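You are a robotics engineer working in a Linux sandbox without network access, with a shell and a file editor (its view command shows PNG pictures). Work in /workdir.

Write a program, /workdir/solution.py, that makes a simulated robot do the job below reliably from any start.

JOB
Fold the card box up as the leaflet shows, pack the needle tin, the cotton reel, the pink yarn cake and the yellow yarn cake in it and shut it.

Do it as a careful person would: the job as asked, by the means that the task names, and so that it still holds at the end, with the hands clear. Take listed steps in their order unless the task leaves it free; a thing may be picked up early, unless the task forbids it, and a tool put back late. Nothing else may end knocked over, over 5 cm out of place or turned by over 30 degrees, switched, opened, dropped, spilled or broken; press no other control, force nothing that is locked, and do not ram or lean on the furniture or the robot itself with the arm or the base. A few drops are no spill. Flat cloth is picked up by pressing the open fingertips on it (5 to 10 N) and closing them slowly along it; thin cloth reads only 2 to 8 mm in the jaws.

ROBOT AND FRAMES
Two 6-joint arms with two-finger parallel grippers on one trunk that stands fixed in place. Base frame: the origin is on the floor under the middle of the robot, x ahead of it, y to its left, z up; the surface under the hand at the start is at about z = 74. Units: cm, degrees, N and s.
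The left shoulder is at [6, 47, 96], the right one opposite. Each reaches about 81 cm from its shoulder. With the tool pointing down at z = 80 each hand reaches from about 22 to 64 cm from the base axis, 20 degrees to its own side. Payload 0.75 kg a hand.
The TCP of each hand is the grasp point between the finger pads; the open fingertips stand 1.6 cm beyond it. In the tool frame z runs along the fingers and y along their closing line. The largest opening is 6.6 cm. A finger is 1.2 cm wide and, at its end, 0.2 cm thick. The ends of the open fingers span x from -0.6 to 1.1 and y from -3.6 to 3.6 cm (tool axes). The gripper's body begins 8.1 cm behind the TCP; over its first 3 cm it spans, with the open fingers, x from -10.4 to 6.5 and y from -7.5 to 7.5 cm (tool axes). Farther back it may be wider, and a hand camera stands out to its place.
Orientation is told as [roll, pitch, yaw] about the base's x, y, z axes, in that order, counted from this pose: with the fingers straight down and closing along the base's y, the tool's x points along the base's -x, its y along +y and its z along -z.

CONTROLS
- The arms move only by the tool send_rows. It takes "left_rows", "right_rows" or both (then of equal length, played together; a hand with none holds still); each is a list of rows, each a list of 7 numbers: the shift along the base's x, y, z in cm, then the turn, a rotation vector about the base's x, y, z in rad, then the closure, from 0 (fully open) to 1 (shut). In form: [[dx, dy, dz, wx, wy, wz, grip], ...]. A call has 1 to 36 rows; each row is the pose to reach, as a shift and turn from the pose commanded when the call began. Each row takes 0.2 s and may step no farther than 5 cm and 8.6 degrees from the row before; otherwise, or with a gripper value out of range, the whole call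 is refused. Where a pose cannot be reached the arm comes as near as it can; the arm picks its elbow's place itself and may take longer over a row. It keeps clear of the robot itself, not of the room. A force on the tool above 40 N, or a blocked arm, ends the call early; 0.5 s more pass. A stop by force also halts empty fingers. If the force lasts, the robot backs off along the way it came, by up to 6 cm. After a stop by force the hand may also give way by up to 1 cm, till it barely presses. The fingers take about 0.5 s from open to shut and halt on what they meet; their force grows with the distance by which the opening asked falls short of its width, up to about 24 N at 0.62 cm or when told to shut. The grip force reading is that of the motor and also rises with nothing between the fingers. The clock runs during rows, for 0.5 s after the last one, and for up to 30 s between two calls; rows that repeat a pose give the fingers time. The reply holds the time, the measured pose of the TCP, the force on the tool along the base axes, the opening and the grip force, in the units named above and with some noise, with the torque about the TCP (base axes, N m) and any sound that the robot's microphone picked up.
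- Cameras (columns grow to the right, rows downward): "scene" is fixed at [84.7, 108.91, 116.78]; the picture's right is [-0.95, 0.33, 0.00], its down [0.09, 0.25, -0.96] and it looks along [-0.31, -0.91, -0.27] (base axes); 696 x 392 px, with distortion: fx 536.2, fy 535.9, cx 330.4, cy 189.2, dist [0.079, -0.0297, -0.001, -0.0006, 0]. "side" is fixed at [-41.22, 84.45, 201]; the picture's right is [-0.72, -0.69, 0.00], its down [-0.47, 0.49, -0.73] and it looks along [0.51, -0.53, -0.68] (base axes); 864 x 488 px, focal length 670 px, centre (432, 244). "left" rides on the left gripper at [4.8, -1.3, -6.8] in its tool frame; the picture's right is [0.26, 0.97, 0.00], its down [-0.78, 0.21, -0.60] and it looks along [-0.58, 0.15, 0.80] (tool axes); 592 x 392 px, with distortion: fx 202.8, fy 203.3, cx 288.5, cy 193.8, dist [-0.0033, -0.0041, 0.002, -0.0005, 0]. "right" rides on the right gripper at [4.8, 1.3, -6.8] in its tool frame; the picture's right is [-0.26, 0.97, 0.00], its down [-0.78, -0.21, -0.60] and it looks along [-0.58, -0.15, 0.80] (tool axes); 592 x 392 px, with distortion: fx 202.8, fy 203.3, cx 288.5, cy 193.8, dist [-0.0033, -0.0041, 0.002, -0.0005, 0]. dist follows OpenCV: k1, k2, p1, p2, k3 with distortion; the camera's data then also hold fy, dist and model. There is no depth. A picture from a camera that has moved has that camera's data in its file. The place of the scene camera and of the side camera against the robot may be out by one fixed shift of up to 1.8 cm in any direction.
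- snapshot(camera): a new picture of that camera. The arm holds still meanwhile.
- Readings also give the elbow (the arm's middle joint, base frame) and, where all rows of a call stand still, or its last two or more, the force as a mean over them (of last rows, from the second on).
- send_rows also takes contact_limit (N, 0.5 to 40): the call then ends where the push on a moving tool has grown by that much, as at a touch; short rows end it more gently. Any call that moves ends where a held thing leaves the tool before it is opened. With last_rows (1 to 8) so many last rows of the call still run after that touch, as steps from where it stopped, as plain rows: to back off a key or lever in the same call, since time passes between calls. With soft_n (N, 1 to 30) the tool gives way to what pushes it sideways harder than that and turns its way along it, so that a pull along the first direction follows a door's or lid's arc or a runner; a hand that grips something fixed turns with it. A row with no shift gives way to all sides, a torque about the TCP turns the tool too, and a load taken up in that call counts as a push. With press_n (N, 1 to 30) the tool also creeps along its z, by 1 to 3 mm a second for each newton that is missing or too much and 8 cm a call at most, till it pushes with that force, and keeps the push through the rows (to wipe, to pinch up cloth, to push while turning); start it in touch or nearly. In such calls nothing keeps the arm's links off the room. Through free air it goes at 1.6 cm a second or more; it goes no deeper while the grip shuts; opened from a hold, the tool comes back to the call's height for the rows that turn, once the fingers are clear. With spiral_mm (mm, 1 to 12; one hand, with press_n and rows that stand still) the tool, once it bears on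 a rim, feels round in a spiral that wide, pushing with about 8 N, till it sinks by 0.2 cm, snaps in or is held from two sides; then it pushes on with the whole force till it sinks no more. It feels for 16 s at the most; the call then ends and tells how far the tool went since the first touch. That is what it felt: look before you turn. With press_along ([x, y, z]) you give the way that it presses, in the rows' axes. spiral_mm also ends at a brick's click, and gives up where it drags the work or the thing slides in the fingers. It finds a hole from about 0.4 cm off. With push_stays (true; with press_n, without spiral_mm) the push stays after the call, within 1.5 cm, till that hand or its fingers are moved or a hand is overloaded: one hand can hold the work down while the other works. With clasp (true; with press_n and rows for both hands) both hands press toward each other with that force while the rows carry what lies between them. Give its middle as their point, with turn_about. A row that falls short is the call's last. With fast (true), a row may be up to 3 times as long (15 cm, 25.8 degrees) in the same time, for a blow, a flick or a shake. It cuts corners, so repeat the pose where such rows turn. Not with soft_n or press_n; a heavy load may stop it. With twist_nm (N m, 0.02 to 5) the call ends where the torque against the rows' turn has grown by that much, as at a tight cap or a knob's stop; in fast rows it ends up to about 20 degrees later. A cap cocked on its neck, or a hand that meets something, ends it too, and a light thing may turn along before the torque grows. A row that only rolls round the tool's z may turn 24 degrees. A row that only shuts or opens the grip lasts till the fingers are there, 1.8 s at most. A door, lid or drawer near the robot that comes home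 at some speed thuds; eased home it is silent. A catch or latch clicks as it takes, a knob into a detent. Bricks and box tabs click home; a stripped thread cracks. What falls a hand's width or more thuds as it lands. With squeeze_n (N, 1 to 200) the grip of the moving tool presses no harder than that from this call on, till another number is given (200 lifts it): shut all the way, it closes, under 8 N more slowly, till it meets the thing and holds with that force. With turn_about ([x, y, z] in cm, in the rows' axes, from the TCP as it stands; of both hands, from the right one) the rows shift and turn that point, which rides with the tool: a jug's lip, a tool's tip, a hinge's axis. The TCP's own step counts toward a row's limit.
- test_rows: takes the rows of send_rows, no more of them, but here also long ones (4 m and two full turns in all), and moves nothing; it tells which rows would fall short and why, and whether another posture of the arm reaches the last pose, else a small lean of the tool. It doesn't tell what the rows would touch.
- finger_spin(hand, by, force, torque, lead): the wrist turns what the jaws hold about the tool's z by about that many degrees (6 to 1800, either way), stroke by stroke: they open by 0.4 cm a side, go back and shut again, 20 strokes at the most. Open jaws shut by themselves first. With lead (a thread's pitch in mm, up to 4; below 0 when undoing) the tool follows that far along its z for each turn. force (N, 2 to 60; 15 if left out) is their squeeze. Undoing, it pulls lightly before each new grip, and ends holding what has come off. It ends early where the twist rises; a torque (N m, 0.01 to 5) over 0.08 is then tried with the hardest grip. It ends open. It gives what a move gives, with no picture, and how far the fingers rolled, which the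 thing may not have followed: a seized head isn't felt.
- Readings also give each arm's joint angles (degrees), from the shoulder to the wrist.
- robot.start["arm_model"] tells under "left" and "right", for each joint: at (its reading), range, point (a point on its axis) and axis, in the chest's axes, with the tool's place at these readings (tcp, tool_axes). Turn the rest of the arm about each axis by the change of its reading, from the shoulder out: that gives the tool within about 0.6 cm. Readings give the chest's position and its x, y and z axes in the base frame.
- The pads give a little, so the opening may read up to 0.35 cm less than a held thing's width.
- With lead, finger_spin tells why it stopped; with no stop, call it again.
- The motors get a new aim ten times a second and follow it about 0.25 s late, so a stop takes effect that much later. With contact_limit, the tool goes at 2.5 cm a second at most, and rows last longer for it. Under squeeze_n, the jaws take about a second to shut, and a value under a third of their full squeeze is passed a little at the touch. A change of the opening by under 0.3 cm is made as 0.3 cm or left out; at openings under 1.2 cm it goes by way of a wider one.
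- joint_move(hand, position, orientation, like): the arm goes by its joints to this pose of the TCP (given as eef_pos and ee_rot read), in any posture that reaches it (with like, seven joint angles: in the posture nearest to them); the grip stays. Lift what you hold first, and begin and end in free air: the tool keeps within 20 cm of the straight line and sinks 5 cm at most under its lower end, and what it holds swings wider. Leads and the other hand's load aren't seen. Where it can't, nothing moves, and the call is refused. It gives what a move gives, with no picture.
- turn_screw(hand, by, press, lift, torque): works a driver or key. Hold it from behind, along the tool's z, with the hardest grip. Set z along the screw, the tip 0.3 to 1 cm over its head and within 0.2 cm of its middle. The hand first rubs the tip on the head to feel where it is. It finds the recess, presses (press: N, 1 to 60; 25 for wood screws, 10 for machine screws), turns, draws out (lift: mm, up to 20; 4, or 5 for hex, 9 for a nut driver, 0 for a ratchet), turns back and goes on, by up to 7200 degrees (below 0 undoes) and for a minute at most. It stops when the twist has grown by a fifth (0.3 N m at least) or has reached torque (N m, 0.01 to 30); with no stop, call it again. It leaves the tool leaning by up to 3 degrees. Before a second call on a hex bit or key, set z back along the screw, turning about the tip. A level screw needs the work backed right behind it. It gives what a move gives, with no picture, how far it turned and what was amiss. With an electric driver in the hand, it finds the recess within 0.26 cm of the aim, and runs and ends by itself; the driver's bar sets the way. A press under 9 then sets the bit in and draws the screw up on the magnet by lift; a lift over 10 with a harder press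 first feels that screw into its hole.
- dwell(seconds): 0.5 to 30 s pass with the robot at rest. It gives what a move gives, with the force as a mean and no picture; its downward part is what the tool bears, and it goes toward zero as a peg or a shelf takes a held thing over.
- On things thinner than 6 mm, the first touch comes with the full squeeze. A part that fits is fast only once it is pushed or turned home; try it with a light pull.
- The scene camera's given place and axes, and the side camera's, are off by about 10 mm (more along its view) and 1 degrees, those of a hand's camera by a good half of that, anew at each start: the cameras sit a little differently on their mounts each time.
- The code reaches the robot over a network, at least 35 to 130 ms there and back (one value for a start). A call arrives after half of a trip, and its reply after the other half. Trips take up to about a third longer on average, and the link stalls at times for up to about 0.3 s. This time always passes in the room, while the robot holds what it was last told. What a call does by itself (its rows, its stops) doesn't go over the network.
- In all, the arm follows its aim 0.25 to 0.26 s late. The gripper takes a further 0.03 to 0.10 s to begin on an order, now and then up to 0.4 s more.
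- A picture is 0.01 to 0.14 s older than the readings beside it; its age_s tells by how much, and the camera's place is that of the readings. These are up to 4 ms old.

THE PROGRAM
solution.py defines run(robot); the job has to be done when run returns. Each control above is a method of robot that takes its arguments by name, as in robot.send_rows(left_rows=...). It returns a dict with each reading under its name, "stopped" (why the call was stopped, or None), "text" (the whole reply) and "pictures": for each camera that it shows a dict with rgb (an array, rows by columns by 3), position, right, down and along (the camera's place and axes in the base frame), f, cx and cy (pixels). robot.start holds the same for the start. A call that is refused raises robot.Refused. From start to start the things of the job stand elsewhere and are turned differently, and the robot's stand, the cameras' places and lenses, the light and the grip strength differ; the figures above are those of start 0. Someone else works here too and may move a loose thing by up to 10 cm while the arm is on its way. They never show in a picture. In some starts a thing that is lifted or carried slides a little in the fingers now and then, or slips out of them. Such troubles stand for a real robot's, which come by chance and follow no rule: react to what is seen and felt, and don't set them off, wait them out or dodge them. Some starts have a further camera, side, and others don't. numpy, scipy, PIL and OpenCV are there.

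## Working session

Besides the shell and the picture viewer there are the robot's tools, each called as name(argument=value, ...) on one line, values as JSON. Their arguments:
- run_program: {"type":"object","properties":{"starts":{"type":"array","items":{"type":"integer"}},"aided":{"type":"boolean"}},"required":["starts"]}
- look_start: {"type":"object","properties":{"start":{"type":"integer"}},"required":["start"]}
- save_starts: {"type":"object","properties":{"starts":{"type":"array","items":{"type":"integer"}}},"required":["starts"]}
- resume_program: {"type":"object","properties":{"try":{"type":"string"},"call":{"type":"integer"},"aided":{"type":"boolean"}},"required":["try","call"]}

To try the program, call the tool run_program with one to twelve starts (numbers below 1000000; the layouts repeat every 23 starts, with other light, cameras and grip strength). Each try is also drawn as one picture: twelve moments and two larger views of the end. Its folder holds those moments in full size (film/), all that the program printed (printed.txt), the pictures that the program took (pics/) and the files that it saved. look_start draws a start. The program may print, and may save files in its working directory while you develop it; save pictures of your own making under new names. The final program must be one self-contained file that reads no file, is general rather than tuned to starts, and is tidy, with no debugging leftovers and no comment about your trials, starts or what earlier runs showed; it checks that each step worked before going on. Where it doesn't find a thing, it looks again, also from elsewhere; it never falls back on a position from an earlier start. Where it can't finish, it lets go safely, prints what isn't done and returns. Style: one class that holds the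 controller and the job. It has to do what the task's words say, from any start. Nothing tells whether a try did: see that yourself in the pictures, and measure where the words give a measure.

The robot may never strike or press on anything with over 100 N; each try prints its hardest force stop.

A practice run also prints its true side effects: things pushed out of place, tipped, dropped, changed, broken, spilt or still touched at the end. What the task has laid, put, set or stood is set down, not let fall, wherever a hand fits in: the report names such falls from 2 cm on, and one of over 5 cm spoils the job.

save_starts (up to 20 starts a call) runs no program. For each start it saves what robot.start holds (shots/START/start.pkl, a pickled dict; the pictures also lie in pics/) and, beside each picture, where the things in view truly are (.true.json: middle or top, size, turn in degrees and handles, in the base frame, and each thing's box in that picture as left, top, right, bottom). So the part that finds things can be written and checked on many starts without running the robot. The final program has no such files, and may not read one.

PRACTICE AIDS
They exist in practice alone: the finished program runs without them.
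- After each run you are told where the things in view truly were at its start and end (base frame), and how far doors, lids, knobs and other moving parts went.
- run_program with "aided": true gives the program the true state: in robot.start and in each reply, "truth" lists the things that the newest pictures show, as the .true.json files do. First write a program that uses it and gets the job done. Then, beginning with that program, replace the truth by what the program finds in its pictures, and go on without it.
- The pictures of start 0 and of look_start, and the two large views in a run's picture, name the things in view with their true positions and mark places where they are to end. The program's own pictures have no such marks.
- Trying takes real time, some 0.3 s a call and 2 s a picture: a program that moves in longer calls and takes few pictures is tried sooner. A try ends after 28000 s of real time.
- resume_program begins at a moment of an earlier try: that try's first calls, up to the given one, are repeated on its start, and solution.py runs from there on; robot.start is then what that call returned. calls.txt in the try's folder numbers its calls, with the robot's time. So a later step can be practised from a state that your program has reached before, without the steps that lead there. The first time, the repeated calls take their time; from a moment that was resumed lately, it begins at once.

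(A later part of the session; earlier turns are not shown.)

```bash
cd /workdir; cat prog/b_motion.py
```

```text
class BoxPacker:
    """The controller of both arms and the job that it does."""

    def __init__(self, robot):
        self.robot = robot
        self.readings = robot.start
        self.sounds = ''
        self.tints = {}
        self.offsets = {hand: np.zeros(6) for hand in HANDS}
        self.mounts = {hand: np.zeros(6) for hand in HANDS}
        self.goal, self.slack, self.sent, self.push = {}, {}, {}, {}
        self.opening = {hand: OPEN for hand in HANDS}
        self.adrift = set()
        self.start_from_readings()
        self.origin, self.axes, self.mirror = vec(0, 0, TABLE_HEIGHT), np.eye(3), 1
        self.front, self.back = 'right', 'left'
        self.table_edge = 15.0
        self.angles = {name: 0.0 for name in PANELS}
        self.places = {}
        self.surveyed = []
        self.carrying = False

    # The arm's geometry and give.

    @staticmethod
    def arm(hand, joints):
        """The TCP, the tool's axes and each joint's axis and place, in the base frame."""
        s = -HANDS[hand]
        root = rot(z=s * joints[0])
        upper = root @ rot(y=joints[1])
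        fore = upper @ rot(y=joints[2])
        rolled = fore @ rot(z=s * joints[3])
        tool = rolled @ rot(y=joints[4]) @ rot(z=s * joints[5])
        shoulder = SHOULDER[hand]
        elbow = shoulder + upper @ vec(ELBOW_OFFSET, 0, LINK)
        wrist = elbow + LINK * fore[:, 2]
        axes = np.array([s * root[:, 2], root[:, 1], root[:, 1], s * fore[:, 2], rolled[:, 1],
                         s * tool[:, 2]])
        places = np.array([shoulder, shoulder, elbow, wrist, wrist, wrist])
        return wrist + WRIST_TO_TCP * tool[:, 2], tool, axes, places

    def joints_for(self, hand, tip, tool):
        """The joint readings for a pose in the box frame; the tool leans in where it's too far."""
        tip = self.origin + self.axes @ tip - SHOULDER[hand]
        tool = self.axes @ tool * vec(1, self.mirror, 1)
        for _ in range(100):
            wrist = tip - tool @ (FINGERTIP + vec(0, 0, WRIST_TO_TCP))
            if np.linalg.norm(wrist) < WRIST_REACH:
                break
            tool = rot(*0.3 * unit(np.cross(tip, wrist))) @ tool
        else:
            raise RuntimeError('a place is out of reach')
        upper, kink = np.hypot(ELBOW_OFFSET, LINK), heading((LINK, ELBOW_OFFSET))
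        bend = np.degrees(np.arccos((wrist @ wrist - upper ** 2 - LINK ** 2) / (2 * upper * LINK)))
        pitch = (heading((wrist[2], np.hypot(*wrist[:2])))
                 - heading((upper + LINK * cosd(bend), LINK * sind(bend))))
        rest = (rot(z=heading(wrist)) @ rot(y=pitch + bend)).T @ tool
        s = -HANDS[hand]
        joints = vec(s * heading(wrist), pitch - kink, bend + kink, s * heading(rest[:, 2]),
                     np.degrees(np.arccos(rest[2, 2])), s * heading((-rest[2, 0], rest[2, 1])))
        return np.clip(joints - self.offsets[hand], JOINT_LOW, JOINT_HIGH)

    def deflection(self, hand, joints, push):
        """How far the soft joints must be told ahead to bear the arm's weight and exert a push."""
        tcp, tool, axes, places = self.arm(hand, joints)
        upper, fore = (places[2] - places[1]) / LINK, (places[3] - places[2]) / LINK
        x, z, none = tool[:, 0], tool[:, 2], np.zeros(3)
        levers = np.array([none, 0.99 * upper + 0.58 * fore + 0.31 * z, 0.68 * fore + 0.12 * z,
                           0.53 * z, 0.14 * z + 0.1 * x, none])
        weight = (np.cross(levers, vec(0, 0, 1)) * axes).sum(1)
        torque = (np.cross(tcp + tool @ FINGERTIP - places, push) * axes).sum(1) / 100
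        return weight + np.degrees(torque / JOINT_STIFFNESS)

    def joints(self, hand):
        return np.delete(self.readings[hand + '_joint angles'], 2)

    def box_pose(self, hand, joints):
        tcp, tool = self.arm(hand, joints + self.offsets[hand])[:2]
        return ((tcp + tool @ FINGERTIP - self.origin) @ self.axes,
                self.axes.T @ tool * vec(1, self.mirror, 1))

    def tip(self, hand):
        """Where the point between the fingertips is."""
        return self.box_pose(hand, self.joints(hand))[0]

    def aim(self, hand):
        """What the hand was last told."""
        return Way(*self.box_pose(hand, self.goal[hand]), self.opening[hand], self.push[hand])

    def gap(self, hand):
        return self.readings[hand + '_opening']

    def in_box_frame(self, place):
        return (vec(place[0], place[1], self.origin[2]) - self.origin) @ self.axes

    # Moving.

    def note(self, reply):
        self.readings = reply
        self.sounds += ' '.join(re.findall('heard: .*', reply['text']))

    def start_from_readings(self):
        """Guess the commanded poses where they are unknown: at the start and after a stop."""
        for hand in HANDS:
            joints = self.joints(hand)
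            self.goal[hand], self.slack[hand], self.push[hand] = joints, np.zeros(6), NO_PUSH
            self.sent[hand] = self.arm(hand, joints + self.deflection(hand, joints, NO_PUSH))[:2]
        self.adrift = set(HANDS)

    def anchor(self, hand):
        """In free air, make a guessed command certain by giving it as an absolute pose."""
        if hand in self.adrift:
            tcp, tool = self.sent[hand]
            angles = Rotation.from_matrix(tool @ TOOL_DOWN).as_euler('xyz', degrees=True)
            self.note(self.robot.joint_move(hand=hand, position=tcp.tolist(),
                                            orientation=angles.tolist(),
                                            like=self.readings[hand + '_joint angles']))
            self.adrift.remove(hand)

    def move(self, ways, step=2.5, turn=7.0, hold=0, **options):
        """Take hands through lists of ways together, at so many cm and degrees a row."""
        last = {hand: self.aim(hand) for hand in ways}
        targets = {hand: [] for hand in ways}
        for leg in zip(*ways.values()):
            spans, count = {}, 1
            for hand, way in zip(ways, leg):
                start = last[hand]
                end = Way(*[old if new is None else new for old, new in zip(start, way)])
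                first, final = (self.joints_for(hand, w.tip, w.tool) for w in (start, end))
                if np.abs(final - first).max() > 180 and min(start.tip[2], end.tip[2]) < 6:
                    raise RuntimeError('the wrist would have to turn right round')
                count = max(count, np.linalg.norm(end.tip - start.tip) / step,
                            np.linalg.norm(turn_between(start.tool, end.tool)) / turn,
                            np.abs(final - first).max() / 9,
                            np.linalg.norm(end.push - start.push) / 5)
                spans[hand], last[hand] = (start, end, first, final), end
            for part in np.linspace(0, 1, int(np.ceil(count - 1e-3)) + 1)[1:]:
                for hand, (start, end, first, final) in spans.items():
                    tip, _, opening, push = (a + part * (b - a) for a, b in zip(start, end))
                    tool = self.box_pose(hand, first + part * (final - first))[1]
                    targets[hand].append((self.joints_for(hand, tip, tool), opening, push))
        self.play({hand: self.commands(hand, row + row[-1:] * hold)
                   for hand, row in targets.items()}, options)

    def commands(self, hand, targets):
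        """The poses to command so that weight, push and friction leave the arm at its targets."""
        poses = []
        for joints, opening, push in targets:
            self.slack[hand] = np.clip(self.slack[hand] + 10 * (joints - self.goal[hand]), -1, 1)
            self.goal[hand], self.opening[hand], self.push[hand] = joints, opening, push
            load = self.deflection(hand, joints, self.axes @ push)
            lag = self.slack[hand] * (JOINT_FRICTION + GEAR_FRICTION * np.abs(load))
            closure = float(np.clip(1 - opening / OPEN, 0, 1))
            poses.append((*self.arm(hand, joints + load + lag)[:2], closure))
        return poses

    def play(self, poses, options):
        """Send commanded poses as rows, halving the steps that are too long for one."""
        poses = [dict(zip(poses, row)) for row in zip(*poses.values())]
        while poses:
            before, count = self.sent, 0
            while count < min(len(poses), 36):
                row = poses[count]
                turns = {hand: turn_between(before[hand][1], row[hand][1]) for hand in row}
                if any(np.linalg.norm(row[hand][0] - before[hand][0]) > 4.9
                       or np.linalg.norm(turns[hand]) > 8.5 for hand in row):
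                    poses.insert(count, {hand: ((before[hand][0] + row[hand][0]) / 2,
                                                rot(*turns[hand] / 2) @ before[hand][1],
                                                row[hand][2]) for hand in row})
                else:
                    before, count = row, count + 1
            rows = {hand + '_rows': [self.as_row(hand, *row[hand]) for row in poses[:count]]
                    for hand in before}
            self.note(self.robot.send_rows(**rows, **options))
            self.sent = {**self.sent, **{hand: pose[:2] for hand, pose in before.items()}}
            text = self.readings['text']
            if 'left the tool' in text and not self.carrying:
                count = int(re.search(r'stopped in row (\d+)', text).group(1)) - 1
                kept = dict(self.goal), dict(self.slack), dict(self.push)
                self.start_from_readings()
                self.goal, self.slack, self.push = kept
            elif self.readings['stopped'] or 'out of reach' in text:
                self.start_from_readings()
                raise RuntimeError('a move was stopped')
            poses = poses[count:]

    def as_row(self, hand, tcp, tool, closure):
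        turn = np.radians(turn_between(self.sent[hand][1], tool))
        return [*(tcp - self.sent[hand][0]).tolist(), *turn.tolist(), closure]

    def go(self, hand, *ways, **options):
        self.move({hand: ways}, **options)

    def wait(self, seconds):
        self.note(self.robot.dwell(seconds=seconds))

    def clear_height(self):
        """A height at which the fingertips pass over the box and the things."""
        return max(9.0, max(part.rim[:, 2].max() for part in self.shape(self.angles).values()) + 3)

    def travel(self, hand, way, hold=0):
        """Go up, over and down to a way."""
        start = self.aim(hand).tip
        height = self.clear_height()
        if start[2] < height - 0.5:
            self.go(hand, Way(vec(*start[:2], height), push=NO_PUSH))
        self.anchor(hand)
        above = vec(*way.tip[:2], max(height, way.tip[2]))
        self.go(hand, way._replace(tip=above), way, step=3.5, hold=hold)

    def stand_by(self, hand, y=None):
        """Take a hand out of the other one's way."""
        home = 1 if hand == self.back else -1
        way = Way(vec(0, y or 4 + 26 * home, 19), lean(0, 0, 90 * home), OPEN)
        now = self.aim(hand)
        if np.linalg.norm(now.tip - way.tip) > 1.5 or (now.tool * way.tool).sum() < 2.97:
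            self.travel(hand, way)

    def press(self, hand, x, y, tool, opening, force):
        """Hold the card down on the table."""
        self.travel(hand, Way(vec(x, y, 8), tool, opening))
        self.go(hand, Way(vec(x, y, 1.5)), Way(vec(x, y, 0.5)), Way(push=vec(0, 0, -force)), step=2)

    def back_off(self):
        """Stop pushing, let go and take both hands up."""
        self.carrying = False
        for hand in HANDS:
            try:
                opening = min(self.gap(hand) + 1.5, OPEN)
                self.go(hand, Way(opening=opening, push=NO_PUSH), hold=3, squeeze_n=200)
                tip = self.aim(hand).tip
                self.go(hand, Way(vec(*tip[:2], max(tip[2], 18))), step=1.5)
            except (RuntimeError, self.robot.Refused):
                continue
```

```bash
cd /workdir; cat prog/c_vision.py
```

```text
    # Pictures.

    def snapshot(self, hand):
        return self.read_picture(hand, self.robot.snapshot(camera=hand)['pictures'][hand])

    def read_picture(self, hand, picture):
        """A picture with its camera, its colours against the table's and what each pixel shows."""
        rgb = picture['rgb'].astype(np.float32)
        view = SimpleNamespace(hand=hand, joints=self.joints(hand), dist=vec(*picture['dist']),
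                               focal=vec(picture['f'], picture['fy']),
                               centre=vec(picture['cx'], picture['cy']),
                               sharp=cv2.GaussianBlur(rgb, (0, 0), 0.6))
        self.place_camera(view, self.offsets[hand], self.mounts[hand])
        logs = np.log(cv2.GaussianBlur(rgb, (0, 0), 1.0) + 4)
        on_table = self.rectified(view, logs, np.arange(30, 57), np.arange(-55, 56)).reshape(-1, 3)
        on_table = on_table[on_table[:, 2] > 0]
        if len(on_table) < 100:
            on_table = logs.reshape(-1, 3)
        bright = on_table[on_table[:, 2] > np.percentile(on_table[:, 2], 97) - 0.25]
        tints, unclipped = bright - bright[:, 2:], bright.max(axis=1) < np.log(250)
        if unclipped.mean() > 0.1:
            self.tints[hand] = np.median(tints[unclipped], axis=0)
        logs -= np.median(bright[:, 2]) + self.tints.get(hand, np.median(tints, axis=0))
        view.redness, view.yellowness = logs[..., 0] - logs[..., 1], logs[..., 1] - logs[..., 2]
        view.light = logs.mean(axis=2)
        warmth = view.redness + view.yellowness + 0.14 * view.light
        card = (warmth > 0.19) & (view.light > -2.2)
        table = (warmth < 0.15) & (view.light > -0.75) & (np.abs(view.redness) < 0.15)
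        view.kinds = (card * INSIDE + table * OUTSIDE).astype(np.float32)
        edge = [(self.table_edge, y, self.origin[2]) for y in range(-70, 71, 2)]
        far = [(90, y, self.origin[2]) for y in range(70, -71, -2)]
        view.kinds *= self.filled(view, [np.array(edge + far)])
        return view

    @staticmethod
    def mount(hand, error):
        """The hand camera's place and axes in the tool frame."""
        k = HANDS[hand]
        along = unit(vec(-0.577, 0.153 * k, 0.802))
        right = unit(np.cross(vec(-0.776, 0.205 * k, -0.597), along))
        axes = np.column_stack([right, np.cross(along, right), along])
        return vec(4.76, -1.27 * k, -6.75) + error[:3], rot(*error[3:]) @ axes

    def place_camera(self, view, offsets, mount_error):
        tcp, tool = self.arm(view.hand, view.joints + offsets)[:2]
        place, axes = self.mount(view.hand, mount_error)
        view.place, view.axes = tcp + tool @ place, tool @ axes

    @staticmethod
    def lens(view, points):
        """The pixels of points in the camera's own frame."""
        flat = points[..., :2] / np.maximum(points[..., 2:], 1e-2)
        x, y = flat[..., 0], flat[..., 1]
        r = np.minimum(x * x + y * y, 4.0)
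        k1, k2, p1, p2, k3 = view.dist
        gain = 1 + r * (k1 + r * (k2 + r * k3)) + 2 * np.clip(p1 * y + p2 * x, -0.1, 0.1)
        return (flat * gain[..., None] + r[..., None] * vec(p2, p1)) * view.focal + view.centre

    def pixels(self, view, points):
        return self.lens(view, (points - view.place) @ view.axes)

    def rectified(self, view, image, xs, ys):
        """An image as it lies on the table, with x down the rows and y along them."""
        grid = np.stack(np.meshgrid(xs, ys, [self.origin[2]], indexing='ij'), axis=-1)[:, :, 0]
        pixels = np.clip(self.pixels(view, grid), -9, 9999).astype(np.float32)
        return cv2.remap(image, pixels, None, cv2.INTER_NEAREST)

    def filled(self, view, polygons):
        mask = np.zeros(view.light.shape, np.uint8)
        for polygon in polygons:
            pixels = np.clip(self.pixels(view, polygon), -2e4, 2e4)
            cv2.fillPoly(mask, [np.round(pixels * 16).astype(np.int32)], 1, shift=4)
        return mask

    @staticmethod
    def sampled(image, pixels, order=0):
        return map_coordinates(image, [pixels[..., 1], pixels[..., 0]], order=order)

    def find_edges(self, image, kinds, pixels, normals, reach):
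        """The strongest step from a dark inside to a bright outside along each normal."""
        steps = np.arange(-reach - 3, reach + 3.1, 0.5)
        line = pixels[:, None] + steps[:, None] * normals[:, None]
        values, kind = self.sampled(image, line, 1), self.sampled(kinds, line)
        rise = values[:, 8:-4] - values[:, 4:-8]
        usable = rise * (kind[:, :-12] == INSIDE) * (kind[:, 12:] == OUTSIDE)
        best = np.clip(usable.argmax(axis=1), 1, rise.shape[1] - 2)
        rows = np.arange(len(best))
        before, peak, after = (rise[rows, best + i] for i in (-1, 0, 1))
        fine = np.clip((before - after) / np.minimum(2 * (before - 2 * peak + after), -1e-6), -1, 1)
        return pixels + (steps[best + 6] + fine / 2)[:, None] * normals, usable[rows, best] > 15

    # The box in pictures.

    @staticmethod
    def shape(angles):
        """Each panel's rim, the rim's direction and the inner face's normal in the box frame."""
        parts = {None: SimpleNamespace(turn=np.eye(3), shift=vec(0, 0, HALF_CARD))}
        for name, flat in PANELS.items():
            parent, fold = parts[flat.parent], rot(*angles[name] * flat.axis)
            turn = parent.turn @ fold
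            shift = parent.shift + parent.turn @ (flat.crease - fold @ flat.crease)
            parts[name] = SimpleNamespace(turn=turn, shift=shift, rim=flat.rim @ turn.T + shift,
                                          along=flat.along @ turn.T,
                                          face=np.tile(turn[:, 2], (len(flat.rim), 1)))
        del parts[None]
        return parts

    def box_mask(self, view, angles, origin, axes):
        return self.filled(view, [origin + (part.rim + s * HALF_CARD * part.face) @ axes.T
                                  for part in self.shape(angles).values() for s in (1, -1)])

    def silhouette(self, view, angles, origin, axes, panels):
        """The rim points that border the box's image: which, on what face, and their normals."""
        parts = self.shape(angles)
        rim, along, face = (np.vstack([getattr(parts[name], field) for name in panels])
                            for field in ('rim', 'along', 'face'))
        outward, sight = np.cross(along, face), (view.place - origin) @ axes - rim
        depth = -HALF_CARD * np.sign((sight * outward).sum(1) * (sight * face).sum(1))[:, None]
        edge = rim + depth * face
        here, ahead, outside = (self.pixels(view, origin + (edge + shift) @ axes.T)
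                                for shift in (0, 0.05 * along, 0.1 * outward + depth * face))
        normals = unit(ahead - here)[:, ::-1] * vec(1, -1)
        normals *= np.sign(((outside - here) * normals).sum(1))[:, None]
        free = 1 - self.box_mask(view, angles, origin, axes)
        chosen = self.sampled(free, here + 2.5 * normals) * self.sampled(free, here + 6 * normals)
        chosen = np.flatnonzero(chosen)
        return chosen, depth[chosen], normals[chosen]

    def fit_box(self, view, panels, hinges=(), reach=12, floating=False):
        """Match the edges of some panels: by the box's place, some hinges and, if the camera's
        pose is in doubt, the box's height and tilt."""
        doubt = 1.0 if floating else 1e-3
        spread = np.r_[3, 3, 3 * doubt, 6 * doubt, 6 * doubt, 8, np.full(len(hinges), 10.0)]

        def state(x):
            folds = {name: self.angles[name] + more for name, more in zip(hinges, x[6:])}
            return {**self.angles, **folds}, self.origin + x[:3], rot(*x[3:6]) @ self.axes

        def points(x):
            parts = self.shape(state(x)[0])
            rim = np.vstack([parts[name].rim for name in panels])[chosen]
            return rim + depth * np.vstack([parts[name].face for name in panels])[chosen]

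        def pixels(x):
            _, origin, axes = state(x)
            return self.pixels(view, origin + points(x) @ axes.T)

        def misfit(x):
            return ((pixels(x) - found) * normals).sum(1)

        x = np.zeros(len(spread))
        for span in (span for span in (30, 20, 12, 8, 5, 3, 3) if span <= reach):
            chosen, depth, normals = self.silhouette(view, *state(x), panels)
            found, seen = self.find_edges(view.sharp[..., 2], view.kinds, pixels(x), normals, span)
            x, sigma = robust_step(misfit, x, spread, span / 5, 0.2 * seen)
        good = seen & (np.abs(misfit(x)) < 1.5)
        inner, outer = (self.sampled(view.kinds, pixels(x) + k * normals) for k in (-3, 3))
        angles, origin, axes = state(x)
        return SimpleNamespace(angles=angles, origin=origin, axes=axes, sigma=sigma, view=view,
                               share=good.sum() / max((good | (inner * outer != 0)).sum(), 20),
                               points=points(x)[good], found=found[good], normals=normals[good])

    def best_guess(self, view, guesses):
        """Of some sets of folds, the one with which the box best covers the card in the picture."""
        def score(guess):
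            mask = self.box_mask(view, {**self.angles, **guess}, self.origin, self.axes)
            change = sum(abs(angle - self.angles[name]) for name, angle in guess.items())
            return (view.kinds * mask).sum() - 2 * change
        return max([{}, *guesses], key=score)

    def search_box(self, views, turns, radius):
        """Move and turn the box frame to where the box's outline best fits pictures."""
        xs, ys = np.arange(-20, 110), np.arange(-85, 86)
        ground = np.clip(sum(self.rectified(view, view.kinds, xs, ys) for view in views), -1, 1)
        eye = (views[0].place - self.origin) @ self.axes
        outlines = [eye[:2] + (part.rim[:, :2] - eye[:2]) * eye[2] / (eye[2] - part.rim[:, 2:])
                    for part in self.shape(self.angles).values()]
        far = np.hypot(*np.meshgrid(xs[45:-45] - self.origin[0], ys[45:-45] - self.origin[1],
                                    indexing='ij')) > radius
        best = (-np.inf,)
        for turn in turns:
            axes = rot(z=turn) @ self.axes
            body = np.zeros((91, 91), np.uint8)
            for outline in outlines:
                corners = (outline @ axes[:2, :2].T + 45)[:, ::-1]
                cv2.fillPoly(body, [np.round(corners * 16).astype(np.int32)], 1, shift=4)
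            ring = cv2.dilate(body, np.ones((7, 7))) - body
            pattern = (body / body.sum() - ring / ring.sum()).astype(np.float32)
            scores = cv2.matchTemplate(ground, pattern, cv2.TM_CCORR) - 9 * far
            i, j = np.unravel_index(scores.argmax(), scores.shape)
            if scores[i, j] > best[0]:
                best = scores[i, j], vec(xs[i + 45], ys[j + 45], self.origin[2]), axes
        _, self.origin, self.axes = best

    def look(self, hand, x, y, hinges=(), panels=tuple(PANELS), guesses=()):
        """Find the box anew from above a place on it, and how far some hinges are folded."""
        def carried(name):
            return name is not None and (name in hinges or carried(PANELS[name].parent))

        steady = [name for name in panels if not carried(name)]
        guesses = guesses or [{name: angle} for name in hinges for angle in range(0, 111, 5)]
        home = 1 if hand == self.back else -1
        for part, higher, camera in ((1, 0, 90), (1, 0, 90), (0, 5, 135), (0, 8, 180), (0, 4, 90)):
            tip = vec(part * x, y, max(17, self.clear_height()) + higher)
            self.travel(hand, Way(tip, lean(0, 0, camera * home), OPEN), hold=2)
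            view = self.snapshot(hand)
            before = self.origin
            if self.match_box(view, steady, panels, hinges, guesses):
                if np.linalg.norm(self.origin - before) < 3:
                    return view
            else:
                known = self.origin, self.axes
                self.search_box([view], range(-45, 46, 3), 14)
                if not self.match_box(view, steady, panels, hinges, guesses):
                    self.origin, self.axes = known
        raise RuntimeError('the box is not to be seen')

    def match_box(self, view, steady, panels, hinges, guesses):
        known = self.origin, self.axes, dict(self.angles)
        if hinges and steady:
            fit = self.fit_box(view, steady)
            if fit.share > 0.7:
                self.origin, self.axes = fit.origin, fit.axes
        self.angles.update(self.best_guess(view, guesses))
        fit = self.fit_box(view, panels, hinges)
        if fit.share < 0.65 or fit.sigma[:2].max() > 0.3 or fit.sigma[5] > 1:
            self.origin, self.axes, self.angles = known
            return False
        self.origin, self.axes, self.angles = fit.origin, fit.axes, fit.angles
        return True

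    # Calibration.

    def fit_fingers(self, view):
        """Match the open fingers' edges, which tie the camera to the fingertips."""
        points, along = [], []
        for s in (1, -1):
            for start, direction, sense, span in (
                    (vec(0.84, 3.585 * s, 1.63), vec(0.204, 0.426 * s, -1), -s, (0.3, 3, 14)),
                    (vec(0, 3.3 * s, 1.63), vec(-1, 0, 0), s, (-0.3, 0.3, 6)),
                    (vec(-0.12, 3.3 * s, 1.63), vec(-0.36, 0.099 * s, -1), s, (0.3, 5, 20))):
                points += [start + t * direction for t in np.linspace(*span)]
                along += [sense * direction] * span[2]
        points, along = np.array(points), np.array(along)

        def pixels(error, shift=0):
            place, axes = self.mount(view.hand, error)
            return self.lens(view, (points + shift - place) @ axes)

        def misfit(error):
            return ((pixels(error) - found) * normals).sum(1)[seen]

        red = view.sharp[..., 0]
        kinds = np.where(red < 100, INSIDE, OUTSIDE)
        error = np.zeros(6)
        for reach in (30, 20, 12, 8, 5, 3, 3):
            normals = unit(pixels(error, 0.02 * along) - pixels(error))[:, ::-1] * vec(-1, 1)
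            found, seen = self.find_edges(red, kinds, pixels(error), normals, reach)
            error, _ = robust_step(misfit, error, MOUNT_SPREAD, reach / 5, 0.5)
        return error, misfit

    def calibrate(self, fits, fingers):
        """Find the joints' offsets, the cameras' mounts and the blank's place from all pictures."""
        def split(x):
            return (dict(zip(HANDS, x[:12].reshape(2, 6))), dict(zip(HANDS, x[12:24].reshape(2, 6))),
                    self.origin + x[24:27], rot(z=x[27]) @ self.axes)

        def misfit(x):
            offsets, mounts, origin, axes = split(x)
            errors = [fingers[hand](mounts[hand]) for hand in HANDS]
            for fit in fits:
                self.place_camera(fit.view, offsets[fit.view.hand], mounts[fit.view.hand])
                pixels = self.pixels(fit.view, origin + fit.points @ axes.T)
                errors.append(((pixels - fit.found) * fit.normals).sum(1))
            return np.concatenate(errors)

        weight = np.concatenate([np.full(len(fingers[hand](np.zeros(6))), 1.0) for hand in HANDS]
                                + [np.full(len(fit.points), 0.1) for fit in fits])
        spread = np.r_[OFFSET_SPREAD, OFFSET_SPREAD, MOUNT_SPREAD, MOUNT_SPREAD, 5, 5, 0.2, 10]
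        x = np.r_[(*self.offsets.values(), *self.mounts.values(), np.zeros(4))]
        for scale in (8, 4, 2, 1, 1):
            x, _ = robust_step(misfit, x, spread, scale, weight)
        error = np.median(np.abs(misfit(x)))
        self.offsets, self.mounts, self.origin, self.axes = split(x)
        return error

    # The things in pictures.

    @staticmethod
    def coloured(view, name, margin=0.0):
        thing = THINGS[name]
        return ((view.redness > thing.redness[0]) & (view.redness < thing.redness[1])
                & (view.yellowness > thing.yellowness[0] + margin)
                & (view.yellowness < thing.yellowness[1]) & (view.light > -1.7)).astype(np.uint8)

    def shows_in_box(self, view, name):
        """Whether a thing's top is seen over the box's floor; the reel is told by its hole."""
        steps = np.arange(-6.6, 6.7, 0.2)
        spots = np.array([(x, y, THINGS[name].height + 2 * HALF_CARD) for x in steps for y in steps])
        radius = 0.8 if name == 'needle tin' else 1.2
        middle, ring = (self.pixels(view, self.origin + points @ self.axes.T)
                        for points in (spots, spots[:, None] + radius * COMPASS))
        share = self.sampled(self.coloured(view, name), ring).mean(1)
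        if name == 'cotton reel':
            hole = self.sampled(view.light, ring).min(1) - self.sampled(view.light, middle)
            return ((share > 0.5) & (hole > 0.25)).any()
        return share.max() > 0.75

    def find_thing(self, view, name):
        """The places where a thing's colour and outline fit: (x, y, turn) and the misfit.  After a
        slip the tin may stand on its long edge."""
        found = []
        for margin in (0.0, 0.11) if name == 'cotton reel' else (0.0,):
            coloured = self.coloured(view, name, margin)
            mask = cv2.morphologyEx(coloured, cv2.MORPH_OPEN, np.ones((3, 3)))
            mask = cv2.dilate(mask, cv2.getStructuringElement(cv2.MORPH_CROSS, (3, 3)))
            for contour in cv2.findContours(mask, cv2.RETR_EXTERNAL, cv2.CHAIN_APPROX_NONE)[0]:
                hull = cv2.convexHull(contour)
                inside = cv2.fillConvexPoly(np.zeros_like(mask), hull, 1) > 0
                if 60 < inside.sum() < 2e4 and coloured[inside].mean() > 0.55:
                    for roll in (0, 90) if name == 'needle tin' else (0,):
                        found += self.fit_thing(view, name, hull[:, 0].astype(float), roll)
        return sorted(found, key=lambda sighting: sighting[1])

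    def fit_thing(self, view, name, hull, roll):
        """Match how far a blob and the thing's image extend in each direction."""
        thing = THINGS[name]
        tall = thing.width if roll else thing.height
        top = self.origin[2] + tall
        camera = np.array([[view.focal[0], 0, view.centre[0]], [0, view.focal[1], view.centre[1]],
                           [0, 0, 1]])
        rays = cv2.undistortPoints(hull[:, None], camera, view.dist)[:, 0]
        rays = np.column_stack([rays, np.ones(len(rays))]) @ view.axes.T
        if rays[:, 2].max() > -0.3:
            return []
        blob = view.place[:2] + rays[:, :2] * (top - view.place[2]) / rays[:, 2:]
        compass = COMPASS[:, :2]
        extent, farthest = (blob @ compass.T).max(0), hull[(blob @ compass.T).argmax(0)]
        beyond = farthest + 3 * unit(farthest - hull.mean(0))
        unhidden = ((view.light > -0.95) | (np.abs(view.redness) > 0.25)).astype(np.uint8)
        clear = self.sampled(cv2.erode(unhidden, np.ones((3, 3))), beyond) > 0
        rim = COMPASS * thing.width / 2
        if thing.length > thing.width:
            rim = rim * 0.2 + np.sign(COMPASS) * vec(thing.length - 0.6, thing.width - 0.6, 0) / 2
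        faces = np.array([rim + vec(0, 0, s * thing.height / 2) for s in (1, -1)]) @ rot(x=roll).T

        def misfit(x):
            middle = vec(*start[:2] + x[:2], top - tall / 2)
            sight = middle + faces @ rot(z=start[2] + x[2]).T - view.place
            shadow = view.place[:2] + sight[..., :2] * (top - view.place[2]) / sight[..., 2:]
            reach = (shadow @ compass.T).max(1)
            least = reach[0] if name == 'cotton reel' else reach.max(0)
            return (extent + x[3] - np.clip(extent + x[3], least, reach.max(0)))[clear]

        if clear.sum() < (20 if name == 'cotton reel' else 14):
            return []
        centre, (length, width), turn = cv2.minAreaRect(blob.astype(np.float32))
        start = vec(*centre, turn if length > width else turn + 90)
        x = np.zeros(4)
        for scale in (1, 0.5, 0.3, 0.2):
            x, _ = robust_step(misfit, x, vec(5, 5, 30, 0.03), scale)
        place = start + x[:3]
        distance = np.linalg.norm(vec(*place[:2], top) - view.place)
        error = np.sqrt(np.mean(misfit(x) ** 2)) / (0.15 + 0.004 * distance)
        if name == 'cotton reel':
            rings = vec(*place[:2], top) + np.array([1.2 * COMPASS, 0.3 * COMPASS])
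            wood, dark = self.sampled(view.light, self.pixels(view, rings))
            error += dark.min() > wood.min() - 0.05
        on_table = 12 < place[0] < 85 and abs(place[1]) < 68
        return [(place, error + distance / 100 + roll / 300)] if error < 1 and on_table else []
```

```bash
cd /workdir; sed -n 1,380p prog/d_job.py
```

```text
    # Getting ready.

    def until(self, done, act, tries=4):
        """Act and check till a step has worked; after a mishap, back off and begin with a look."""
        for attempt in range(tries + 1):
            try:
                if done():
                    return
                if attempt < tries:
                    act(attempt)
            except (RuntimeError, self.robot.Refused):
                self.back_off()
        raise RuntimeError('it did not work in several tries')

    def post(self, hand, place, leaning):
        """A way in the box frame from one in the base frame that is given for the left hand."""
        k = HANDS[hand]
        tool = lean(k * leaning[0], leaning[1], k * leaning[2])
        return Way(self.in_box_frame((place[0], k * place[1])) + vec(0, 0, place[2]),
                   self.axes.T @ tool * vec(1, self.mirror, 1), OPEN)

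    def survey(self):
        """Look round with both hands, find the blank and calibrate the arms on it."""
        views = [self.read_picture(hand, self.robot.start['pictures'][hand]) for hand in HANDS]
        for hand in HANDS:
            self.travel(hand, self.post(hand, *SURVEY[-1]))
        for posts in (SURVEY, SEARCH, SURVEY):
            for hand in HANDS:
                for post in posts:
                    self.travel(hand, self.post(hand, *post), hold=2)
                    views.append(self.snapshot(hand))
                self.travel(hand, self.post(hand, *SURVEY[-1]))
            if self.find_blank(views):
                self.surveyed = views
                return
            views = []
        raise RuntimeError('the blank is not to be seen')

    def fit_blank(self, views, reach):
        fits = [self.fit_box(view, PANELS, reach=reach, floating=True) for view in views]
        return [fit for fit in fits if fit.share > 0.8 and len(fit.points) > 25]

    def find_blank(self, views):
        fingers = {}
        for hand in HANDS:
            trials = [self.fit_fingers(view) for view in views if view.hand == hand][-3:]
            self.mounts[hand], fingers[hand] = max(
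                trials, key=lambda trial: (np.abs(trial[1](trial[0])) < 1).sum())
        for view in views:
            self.place_camera(view, self.offsets[view.hand], self.mounts[view.hand])
        guesses = []
        for mirror in (1, -1):
            self.origin, self.axes = vec(42, 0, TABLE_HEIGHT), np.diag(vec(1, mirror, 1))
            self.search_box(views, range(-90, 91, 3), 35)
            guesses.append((sum(fit.share ** 4 for fit in self.fit_blank(views, 30)),
                            mirror, self.origin, self.axes))
        _, self.mirror, self.origin, self.axes = max(guesses)
        self.front, self.back = ('right', 'left')[::self.mirror]
        for reach in (30, 12, 5):
            fits = self.fit_blank(views, reach)
            error = self.calibrate(fits, fingers)
            for view in views:
                self.place_camera(view, self.offsets[view.hand], self.mounts[view.hand])
        self.find_table_edge(views)
        counts = [sum(fit.view.hand == hand for fit in fits) for hand in HANDS]
        return error < 1 and min(counts) >= 3

    def find_table_edge(self, views):
        """Find the line from which on all pictures agree in showing the table's top."""
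        xs, ys = np.arange(15, 38, 0.5), np.arange(-50, 51)
        seen, table = np.zeros(len(xs)), np.zeros(len(xs))
        for view in views:
            blank = cv2.dilate(self.box_mask(view, self.angles, self.origin, self.axes),
                               np.ones((9, 9)))
            lit = (view.light > -0.9) * (1 - blank)
            seen += self.rectified(view, lit, xs, ys).sum(1)
            table += self.rectified(view, lit * (view.kinds == OUTSIDE), xs, ys).sum(1)
        self.table_edge = xs[np.argmax(table > 0.88 * seen)]

    def find_things(self):
        for name in THINGS:
            sightings = [sighting for view in self.surveyed
                         for sighting in self.find_thing(view, name)]
            if sightings:
                self.places[name] = min(sightings, key=lambda sighting: sighting[1])[0]
            else:
                self.search_thing(name)

    def search_thing(self, name):
        """Look for a thing from place after place, first on the side where it was last seen."""
        last = self.places.get(name, np.zeros(3))[1]
        for hand in sorted(HANDS, key=lambda hand: -HANDS[hand] * last):
            for other in HANDS:
                self.stand_by(other)
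            for post in SEARCH:
                self.travel(hand, self.post(hand, *post), hold=2)
                sightings = self.find_thing(self.snapshot(hand), name)
                if sightings:
                    self.places[name] = sightings[0][0]
                    self.stand_by(hand)
                    return
        raise RuntimeError(f'the {name} is not to be seen')

    def in_the_way(self, name, place):
        """Whether a thing there is in the work area or in the blank's way to it."""
        radius = THINGS[name].length / 2
        spot = place[:2] * vec(1, self.mirror)
        if np.linalg.norm(spot - np.clip(spot, *WORK_AREA)) < radius:
            return True
        shift, turn = self.way_to(FOLDING_Y, near=True)
        rim = np.vstack([flat.rim for flat in PANELS.values()]) - self.in_box_frame(place)
        return any(np.linalg.norm((rim + self.in_box_frame(place)) @ rot(z=part * turn).T
                                  + part * shift - self.in_box_frame(place), axis=1).min()
                   < radius + 2.5 for part in np.linspace(0.2, 1, 9))

    def parking_place(self, name):
        """The nearest bare spot of table that is out of the way."""
        here = self.places[name]
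        others = [place[:2] for other, place in self.places.items() if other != name]
        spots = [vec(x, np.sign(here[1]) * y) for x in range(30, 55, 2) for y in range(34, 53, 2)]
        for spot in sorted(spots, key=lambda spot: np.linalg.norm(spot - here[:2])):
            if (spot[0] > self.table_edge + 6 and not self.in_the_way(name, spot * vec(1, 0.95))
                    and all(np.linalg.norm(spot - other) > 11 for other in others)):
                return spot
        raise RuntimeError(f'there is no room to put the {name} aside')

    def clear_work_area(self):
        def blocking():
            return [name for name, place in self.places.items() if self.in_the_way(name, place)]

        def put_aside(_):
            name = blocking()[0]
            hand = self.sight_thing(name)
            if name in blocking():
                spot = self.parking_place(name)
                self.pick_up(hand, name)
                self.carry(hand, name, self.in_box_frame(spot), 4.5)
        self.until(lambda: not blocking(), put_aside, 10)
        for hand in HANDS:
            self.stand_by(hand)

    # Moving the box.

    def way_to(self, y, near):
        """The shift and the turn, in the box frame, that put the box square at its work place:
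        near the robot to reach its far panels, else with room and table round its near ones."""
        x = NEAR_X if near else max(FAR_X, self.table_edge + 11)
        return self.in_box_frame((x, self.mirror * y)), heading(self.axes[0])

    def bring_box(self, y, look, near=False):
        for _ in range(8):
            shift, turn = self.way_to(y, near)
            if (np.abs(self.axes @ shift)[:2] < (0.9, 1.8)).all() and abs(turn) < 4:
                return
            slide = self.pull_tray if self.angles['inner wall'] > 45 else self.drag_blank
            slide(shift, turn)
            self.origin, self.axes = self.origin + self.axes @ shift, self.axes @ rot(z=turn)
            for hand in HANDS:
                self.stand_by(hand)
            look()
        raise RuntimeError('the box does not slide into place')

    def drag_blank(self, shift, turn):
        """Slide the blank under the fingertips of both hands, which outrun it a little.

        It turns much more readily while it slides, so a short way gets a detour.
        """
        detour = vec(0, -np.clip(abs(turn) - np.linalg.norm(shift), 0, 4), 0)
        ways = {}
        for hand, y in ((self.back, 18), (self.front, -4)):
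            self.press(hand, 0, y, lean(90 * np.sign(y), 25, 90 * np.sign(y)), 0, 8)
            path = [1.15 * part * shift + (1 - abs(2 * part - 1)) * detour
                    + rot(z=1.3 * part * turn) @ vec(0, y, 0.45) for part in np.linspace(0, 1, 7)]
            ways[hand] = [Way(tip, push=1.3 * unit(tip - before) + vec(0, 0, -8))
                          for before, tip in zip(path, path[1:])]
            ways[hand] += [Way(push=vec(0, 0, -8)), Way(push=NO_PUSH)]
        self.move(ways, step=1)
        self.move({hand: [Way(self.aim(hand).tip + vec(0, 0, 8))] for hand in HANDS})

    def grip_tray(self):
        self.travel(self.front, Way(TRAY_GRIP + vec(0, 0, 5), lean(0, 0, 180), 3.3))
        self.go(self.front, Way(TRAY_GRIP), Way(opening=0), hold=3)
        if not 0.5 < self.gap(self.front) < 1.3:
            raise RuntimeError('the front wall is not between the fingers')

    def pull_tray(self, shift, turn):
        self.stand_by(self.back, 38)
        self.grip_tray()
        self.go(self.front, Way(shift + rot(z=turn) @ TRAY_GRIP, lean(0, 0, 180 + turn)), step=1.2,
                hold=2)
        self.go(self.front, Way(opening=2.6), hold=2)

    # Folding.

    def fold_flank(self, name, hand, y, crease, width, roll, opening, most, seconds):
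        """Fold a side or a wing while the other hand holds the card down.

        The outer fingertip lifts the panel's edge by friction, then bends the panel far past
        upright, since the crease springs back by two fifths.
        """
        s = name[1]
        home, holder = (1, self.front) if hand == self.back else (-1, self.back)

        def at(out, up, push=(0, 0), roll=roll, tilt=0, gap=opening, aside=0):
            outer = vec(s * (crease + out), y + home * aside, up + 0.48 * sind(tilt))
            return Way(outer - vec(s * cosd(roll), 0, -sind(roll)) * gap / 2,
                       rot(y=s * roll) @ lean(90 * home, tilt, 90 * home), gap,
                       vec(-s * push[0], 0, push[1]))

        def bending(angle, force=1):
            force *= 2.5 + max(angle - 120, 0) / 30
            out, up = rot(z=angle)[:2, :2] @ vec(width - 1.25, -HALF_CARD) + vec(0, HALF_CARD)
            return at(out, up, force * vec(sind(angle), cosd(angle)), 0, 30, 2.5, 1.5)

        def go(ways, brace=0, **pace):
            held = [Way(push=vec(s * brace, 0, -20))] * len(ways)
            self.move({hand: ways, holder: held}, **pace)

        def lift(rest, force, angles):
            edge, below = width * cosd(rest), max(width * sind(rest) - 0.15, 0)
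            go([at(edge + 0.7, 0.9), at(edge + 0.6, 0.3), at(edge + 0.55, 0, (0, -2))], step=1.5,
               hold=2)
            go([at(edge - 0.22, 0, (3, -2)), at(edge - 0.22, 0.15, (force, 0))], 0.6 * force,
               step=0.3, hold=3)
            go([at(width * cosd(a) - 0.22, width * sind(a) - below, (force, 0)) for a in angles],
               0.6 * force, step=0.33, hold=2)

        rest = max(self.angles[name], 0)
        out = width + 0.7 if rest < 40 else width * cosd(rest - 20) + 1
        self.travel(hand, at(out, 9, gap=opening if rest < 40 else OPEN))
        if not self.push[holder].any():
            self.press(holder, -s * 4.3, y + 1.5, lean(90, 38, 90), 0, 20)
        if rest < 7:
            lift(0, 6.5, (10, 32))
            go([at(width + 0.9, 3)], step=1.5)
            rest = 12
        if rest < 40:
            lift(rest, 4.5, np.linspace(rest, 52, 4)[1:])
            if rest < 22 and s * (self.aim(hand).tip - self.tip(hand))[0] > 1.7:
                go([at(width + 1.5, 5)], step=1.5)
                return
        else:
            go([at(out, 2.5, gap=OPEN)])
        go([at(width * (0.9 * cosd(a) + 0.1 * (cosd(a) - sind(a) + part)) + HALF_CARD * sind(a),
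               width * part, (force, 0), 0, tilt, gap)
            for a, part, force, tilt, gap in ((55, 0.62, 4, 13, 0.75 * opening),
                                              (72, 0.66, 3, 30, 2.5))], step=0.6)
        go([bending(a) for a in np.linspace(90, most, 5)], step=0.6, hold=2)
        told = most
        for _ in range(5):
            tip = self.tip(hand)
            reached = heading((s * tip[0] - crease + 1.25, tip[2] - 0.38)) + 1
            if reached > most - 2.5:
                break
            told = min(told + most - reached, most + 30)
            go([bending(told)], step=0.3, hold=2)
        self.wait(seconds)
        go([bending(a, 0) for a in np.linspace(most - 10, 100, 3)]
           + [at(1.6, up, (0, 0), 0, 30, 2.5) for up in (width - 1, 8)], step=1.2)
        self.angles[name] = 0.59 * reached

    def fold_side(self, s):
        """Bend a side till it stays upright: if it leans out, its ears jam under the wall's top."""
        name = 'side', s
        panels = [part for part in PANELS if part[0] not in ('front ear', 'back ear')]
        look = partial(self.look, self.front, 4 * s, -13, [name], panels)

        def done():
            self.stand_by(self.back)
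            look()
            return self.angles[name] > 87.5

        def act(_):
            self.bring_box(FOLDING_Y, look, near=s > 0)
            most, seconds = next(bend for below, *bend in SIDE_BENDS if self.angles[name] < below)
            self.fold_flank(name, self.front, -6.5 if s > 0 else -2, 8.15, 5.32, 3.5, OPEN, most,
                            seconds)
        self.until(done, act, 8)

    def fold_ear(self, name):
        """Take an ear between the fingers and swing it in, far past square."""
        s = name[1]
        k, hand, holder = (1, self.back, self.front) if name[0] == 'back ear' else (
            -1, self.front, self.back)
        look = partial(self.look, hand, 3 * s, 13 * k, [name],
                       [part for part in PANELS if part == name or part[0] != name[0]],
                       [{name: angle} for angle in range(-50, 111, 5)])

        def at(angle, height=3.2, opening=0.0):
            wall = 8.15 + (height - HALF_CARD) * cosd(self.angles['side', s])
            return Way(vec(s * (wall - 4.5 * sind(angle)), k * (8.31 + 4.5 * cosd(angle)), height),
                       lean(0, 0, k * s * (90 + max(angle, -8))), opening)

        def done():
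            look()
            return self.angles[name] > 80

        def act(attempt):
            if not self.push[holder].any():
                self.bring_box(FOLDING_Y, look)
                self.press(holder, 0, -11.5 * k, lean(-90 * k, 38, -90 * k), OPEN, 20)
            rest, most = self.angles[name], 156 + 3 * attempt
            start = max(rest, -8)
            self.travel(hand, at(rest, 7.5, 5.5))
            self.go(hand, at(rest, 3.2, 5.5), at(start, 3.2, 1.5), at(start), step=1.5, hold=2)
            if not 0.08 < self.gap(hand) < 0.5:
                raise RuntimeError('the ear is not between the fingers')
            self.go(hand, *map(at, np.linspace(start, most, 26)), hold=20)
            self.go(hand, *map(at, np.linspace(most, 90, 11)), at(90, 3.2, 2.4), at(90, 3.2, 2.4),
                    at(90, 7.5, 2.4), step=1.5)
            self.angles[name] = 90.0
        self.until(done, act)

    def fold_ears(self):
        """The ears start out splayed, the more so the farther their side was bent."""
        ends = {'front ear': self.back, 'back ear': self.front}
        for end in ends:
            for s in (-1, 1):
                self.angles[end, s] = -3.3 * max(self.angles['side', s] - 83, 0)
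        for end, idle in ends.items():
            self.stand_by(idle)
            for s in (-1, 1):
                self.fold_ear((end, s))

    def at_front(self, out, up, roll=3.5, opening=OPEN, push=(0, 0), finger=1):
        """The front hand's outer (1) or inner (-1) fingertip, from the front wall's crease."""
        middle = vec(0, -8.66 - out, up) + finger * vec(0, cosd(roll), sind(roll)) * opening / 2
        return Way(middle, rot(x=roll) @ lean(0, 0, 180), opening, vec(0, *push))

    def work_front(self, ways, brace=0, **pace):
        held = [Way(push=vec(0, -brace, -25))] * len(ways)
        self.move({self.front: ways, self.back: held}, **pace)

    def hold_floor(self, look):
        if not self.push[self.back].any():
            self.bring_box(FOLDING_Y, look)
            self.press(self.back, 0, 7, lean(90, 38, 90), 0, 25)

    def raise_front_wall(self):
        """Lift the front strip's edge by friction, roll the fingertip under it and raise it."""
        at, go = self.at_front, self.work_front
        look = partial(self.look, self.front, 0, -15, ['front wall'])

        def done():
            look()
            return self.angles['front wall'] > 33

        def act(attempt):
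            self.hold_floor(look)
            force = 3.5 + 0.7 * attempt
            self.travel(self.front, at(11.7, 8))
            go([at(11.7, 1), at(11.7, 0.3), at(11.7, 0.3)], step=2)
            go([at(11.7, 0, push=(0, -4))], step=1, hold=1)
            go([at(10.9, 0, push=(force, -4)), at(10.8, 1.2, 12, push=(force, 0))], 3, step=0.33)
            go([at(10.2, 2.8, 35, push=(2.5, 0.5))], 3, step=0.4)
            go([at(9.7 * cosd(a) + HALF_CARD * sind(a), HALF_CARD + 9.7 * sind(a), roll,
                   push=1.5 * vec(sind(a), cosd(a)))
                for a, roll in ((25, 50), (45, 45), (65, 35), (90, 30))], step=0.7, hold=3)
            go([at(5, 8.3, 30), at(9, 6, 30), at(15.5, 5, 30)])
            self.angles['front wall'] = 42.0
        self.stand_by(self.back)
        self.until(done, act)

    def lock_front_wall(self):
        """Roll the inner wall over the ears and press its tabs into the floor's slots."""
        at, go = self.at_front, self.work_front

        def on_inner_wall(angle):
            top = min(0.85 * angle, 90)
            return (vec(0, 5.46) + 0.66 * vec(-sind(top), cosd(top))
                    + rot(z=angle)[:2, :2] @ vec(HALF_CARD, 3.4))

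        def astride(angle, outer, force, shift=(0, 0)):
            span = on_inner_wall(angle) - vec(0.1, outer)
            return at(*(on_inner_wall(angle) + shift), heading((-span[0], span[1])),
                      np.hypot(*span), (0, -force), -1)

        def bend_inner_wall():
            low = min(self.angles['front wall'] - 7, 60)
            self.travel(self.front, at(15.5, 3, 30))
```

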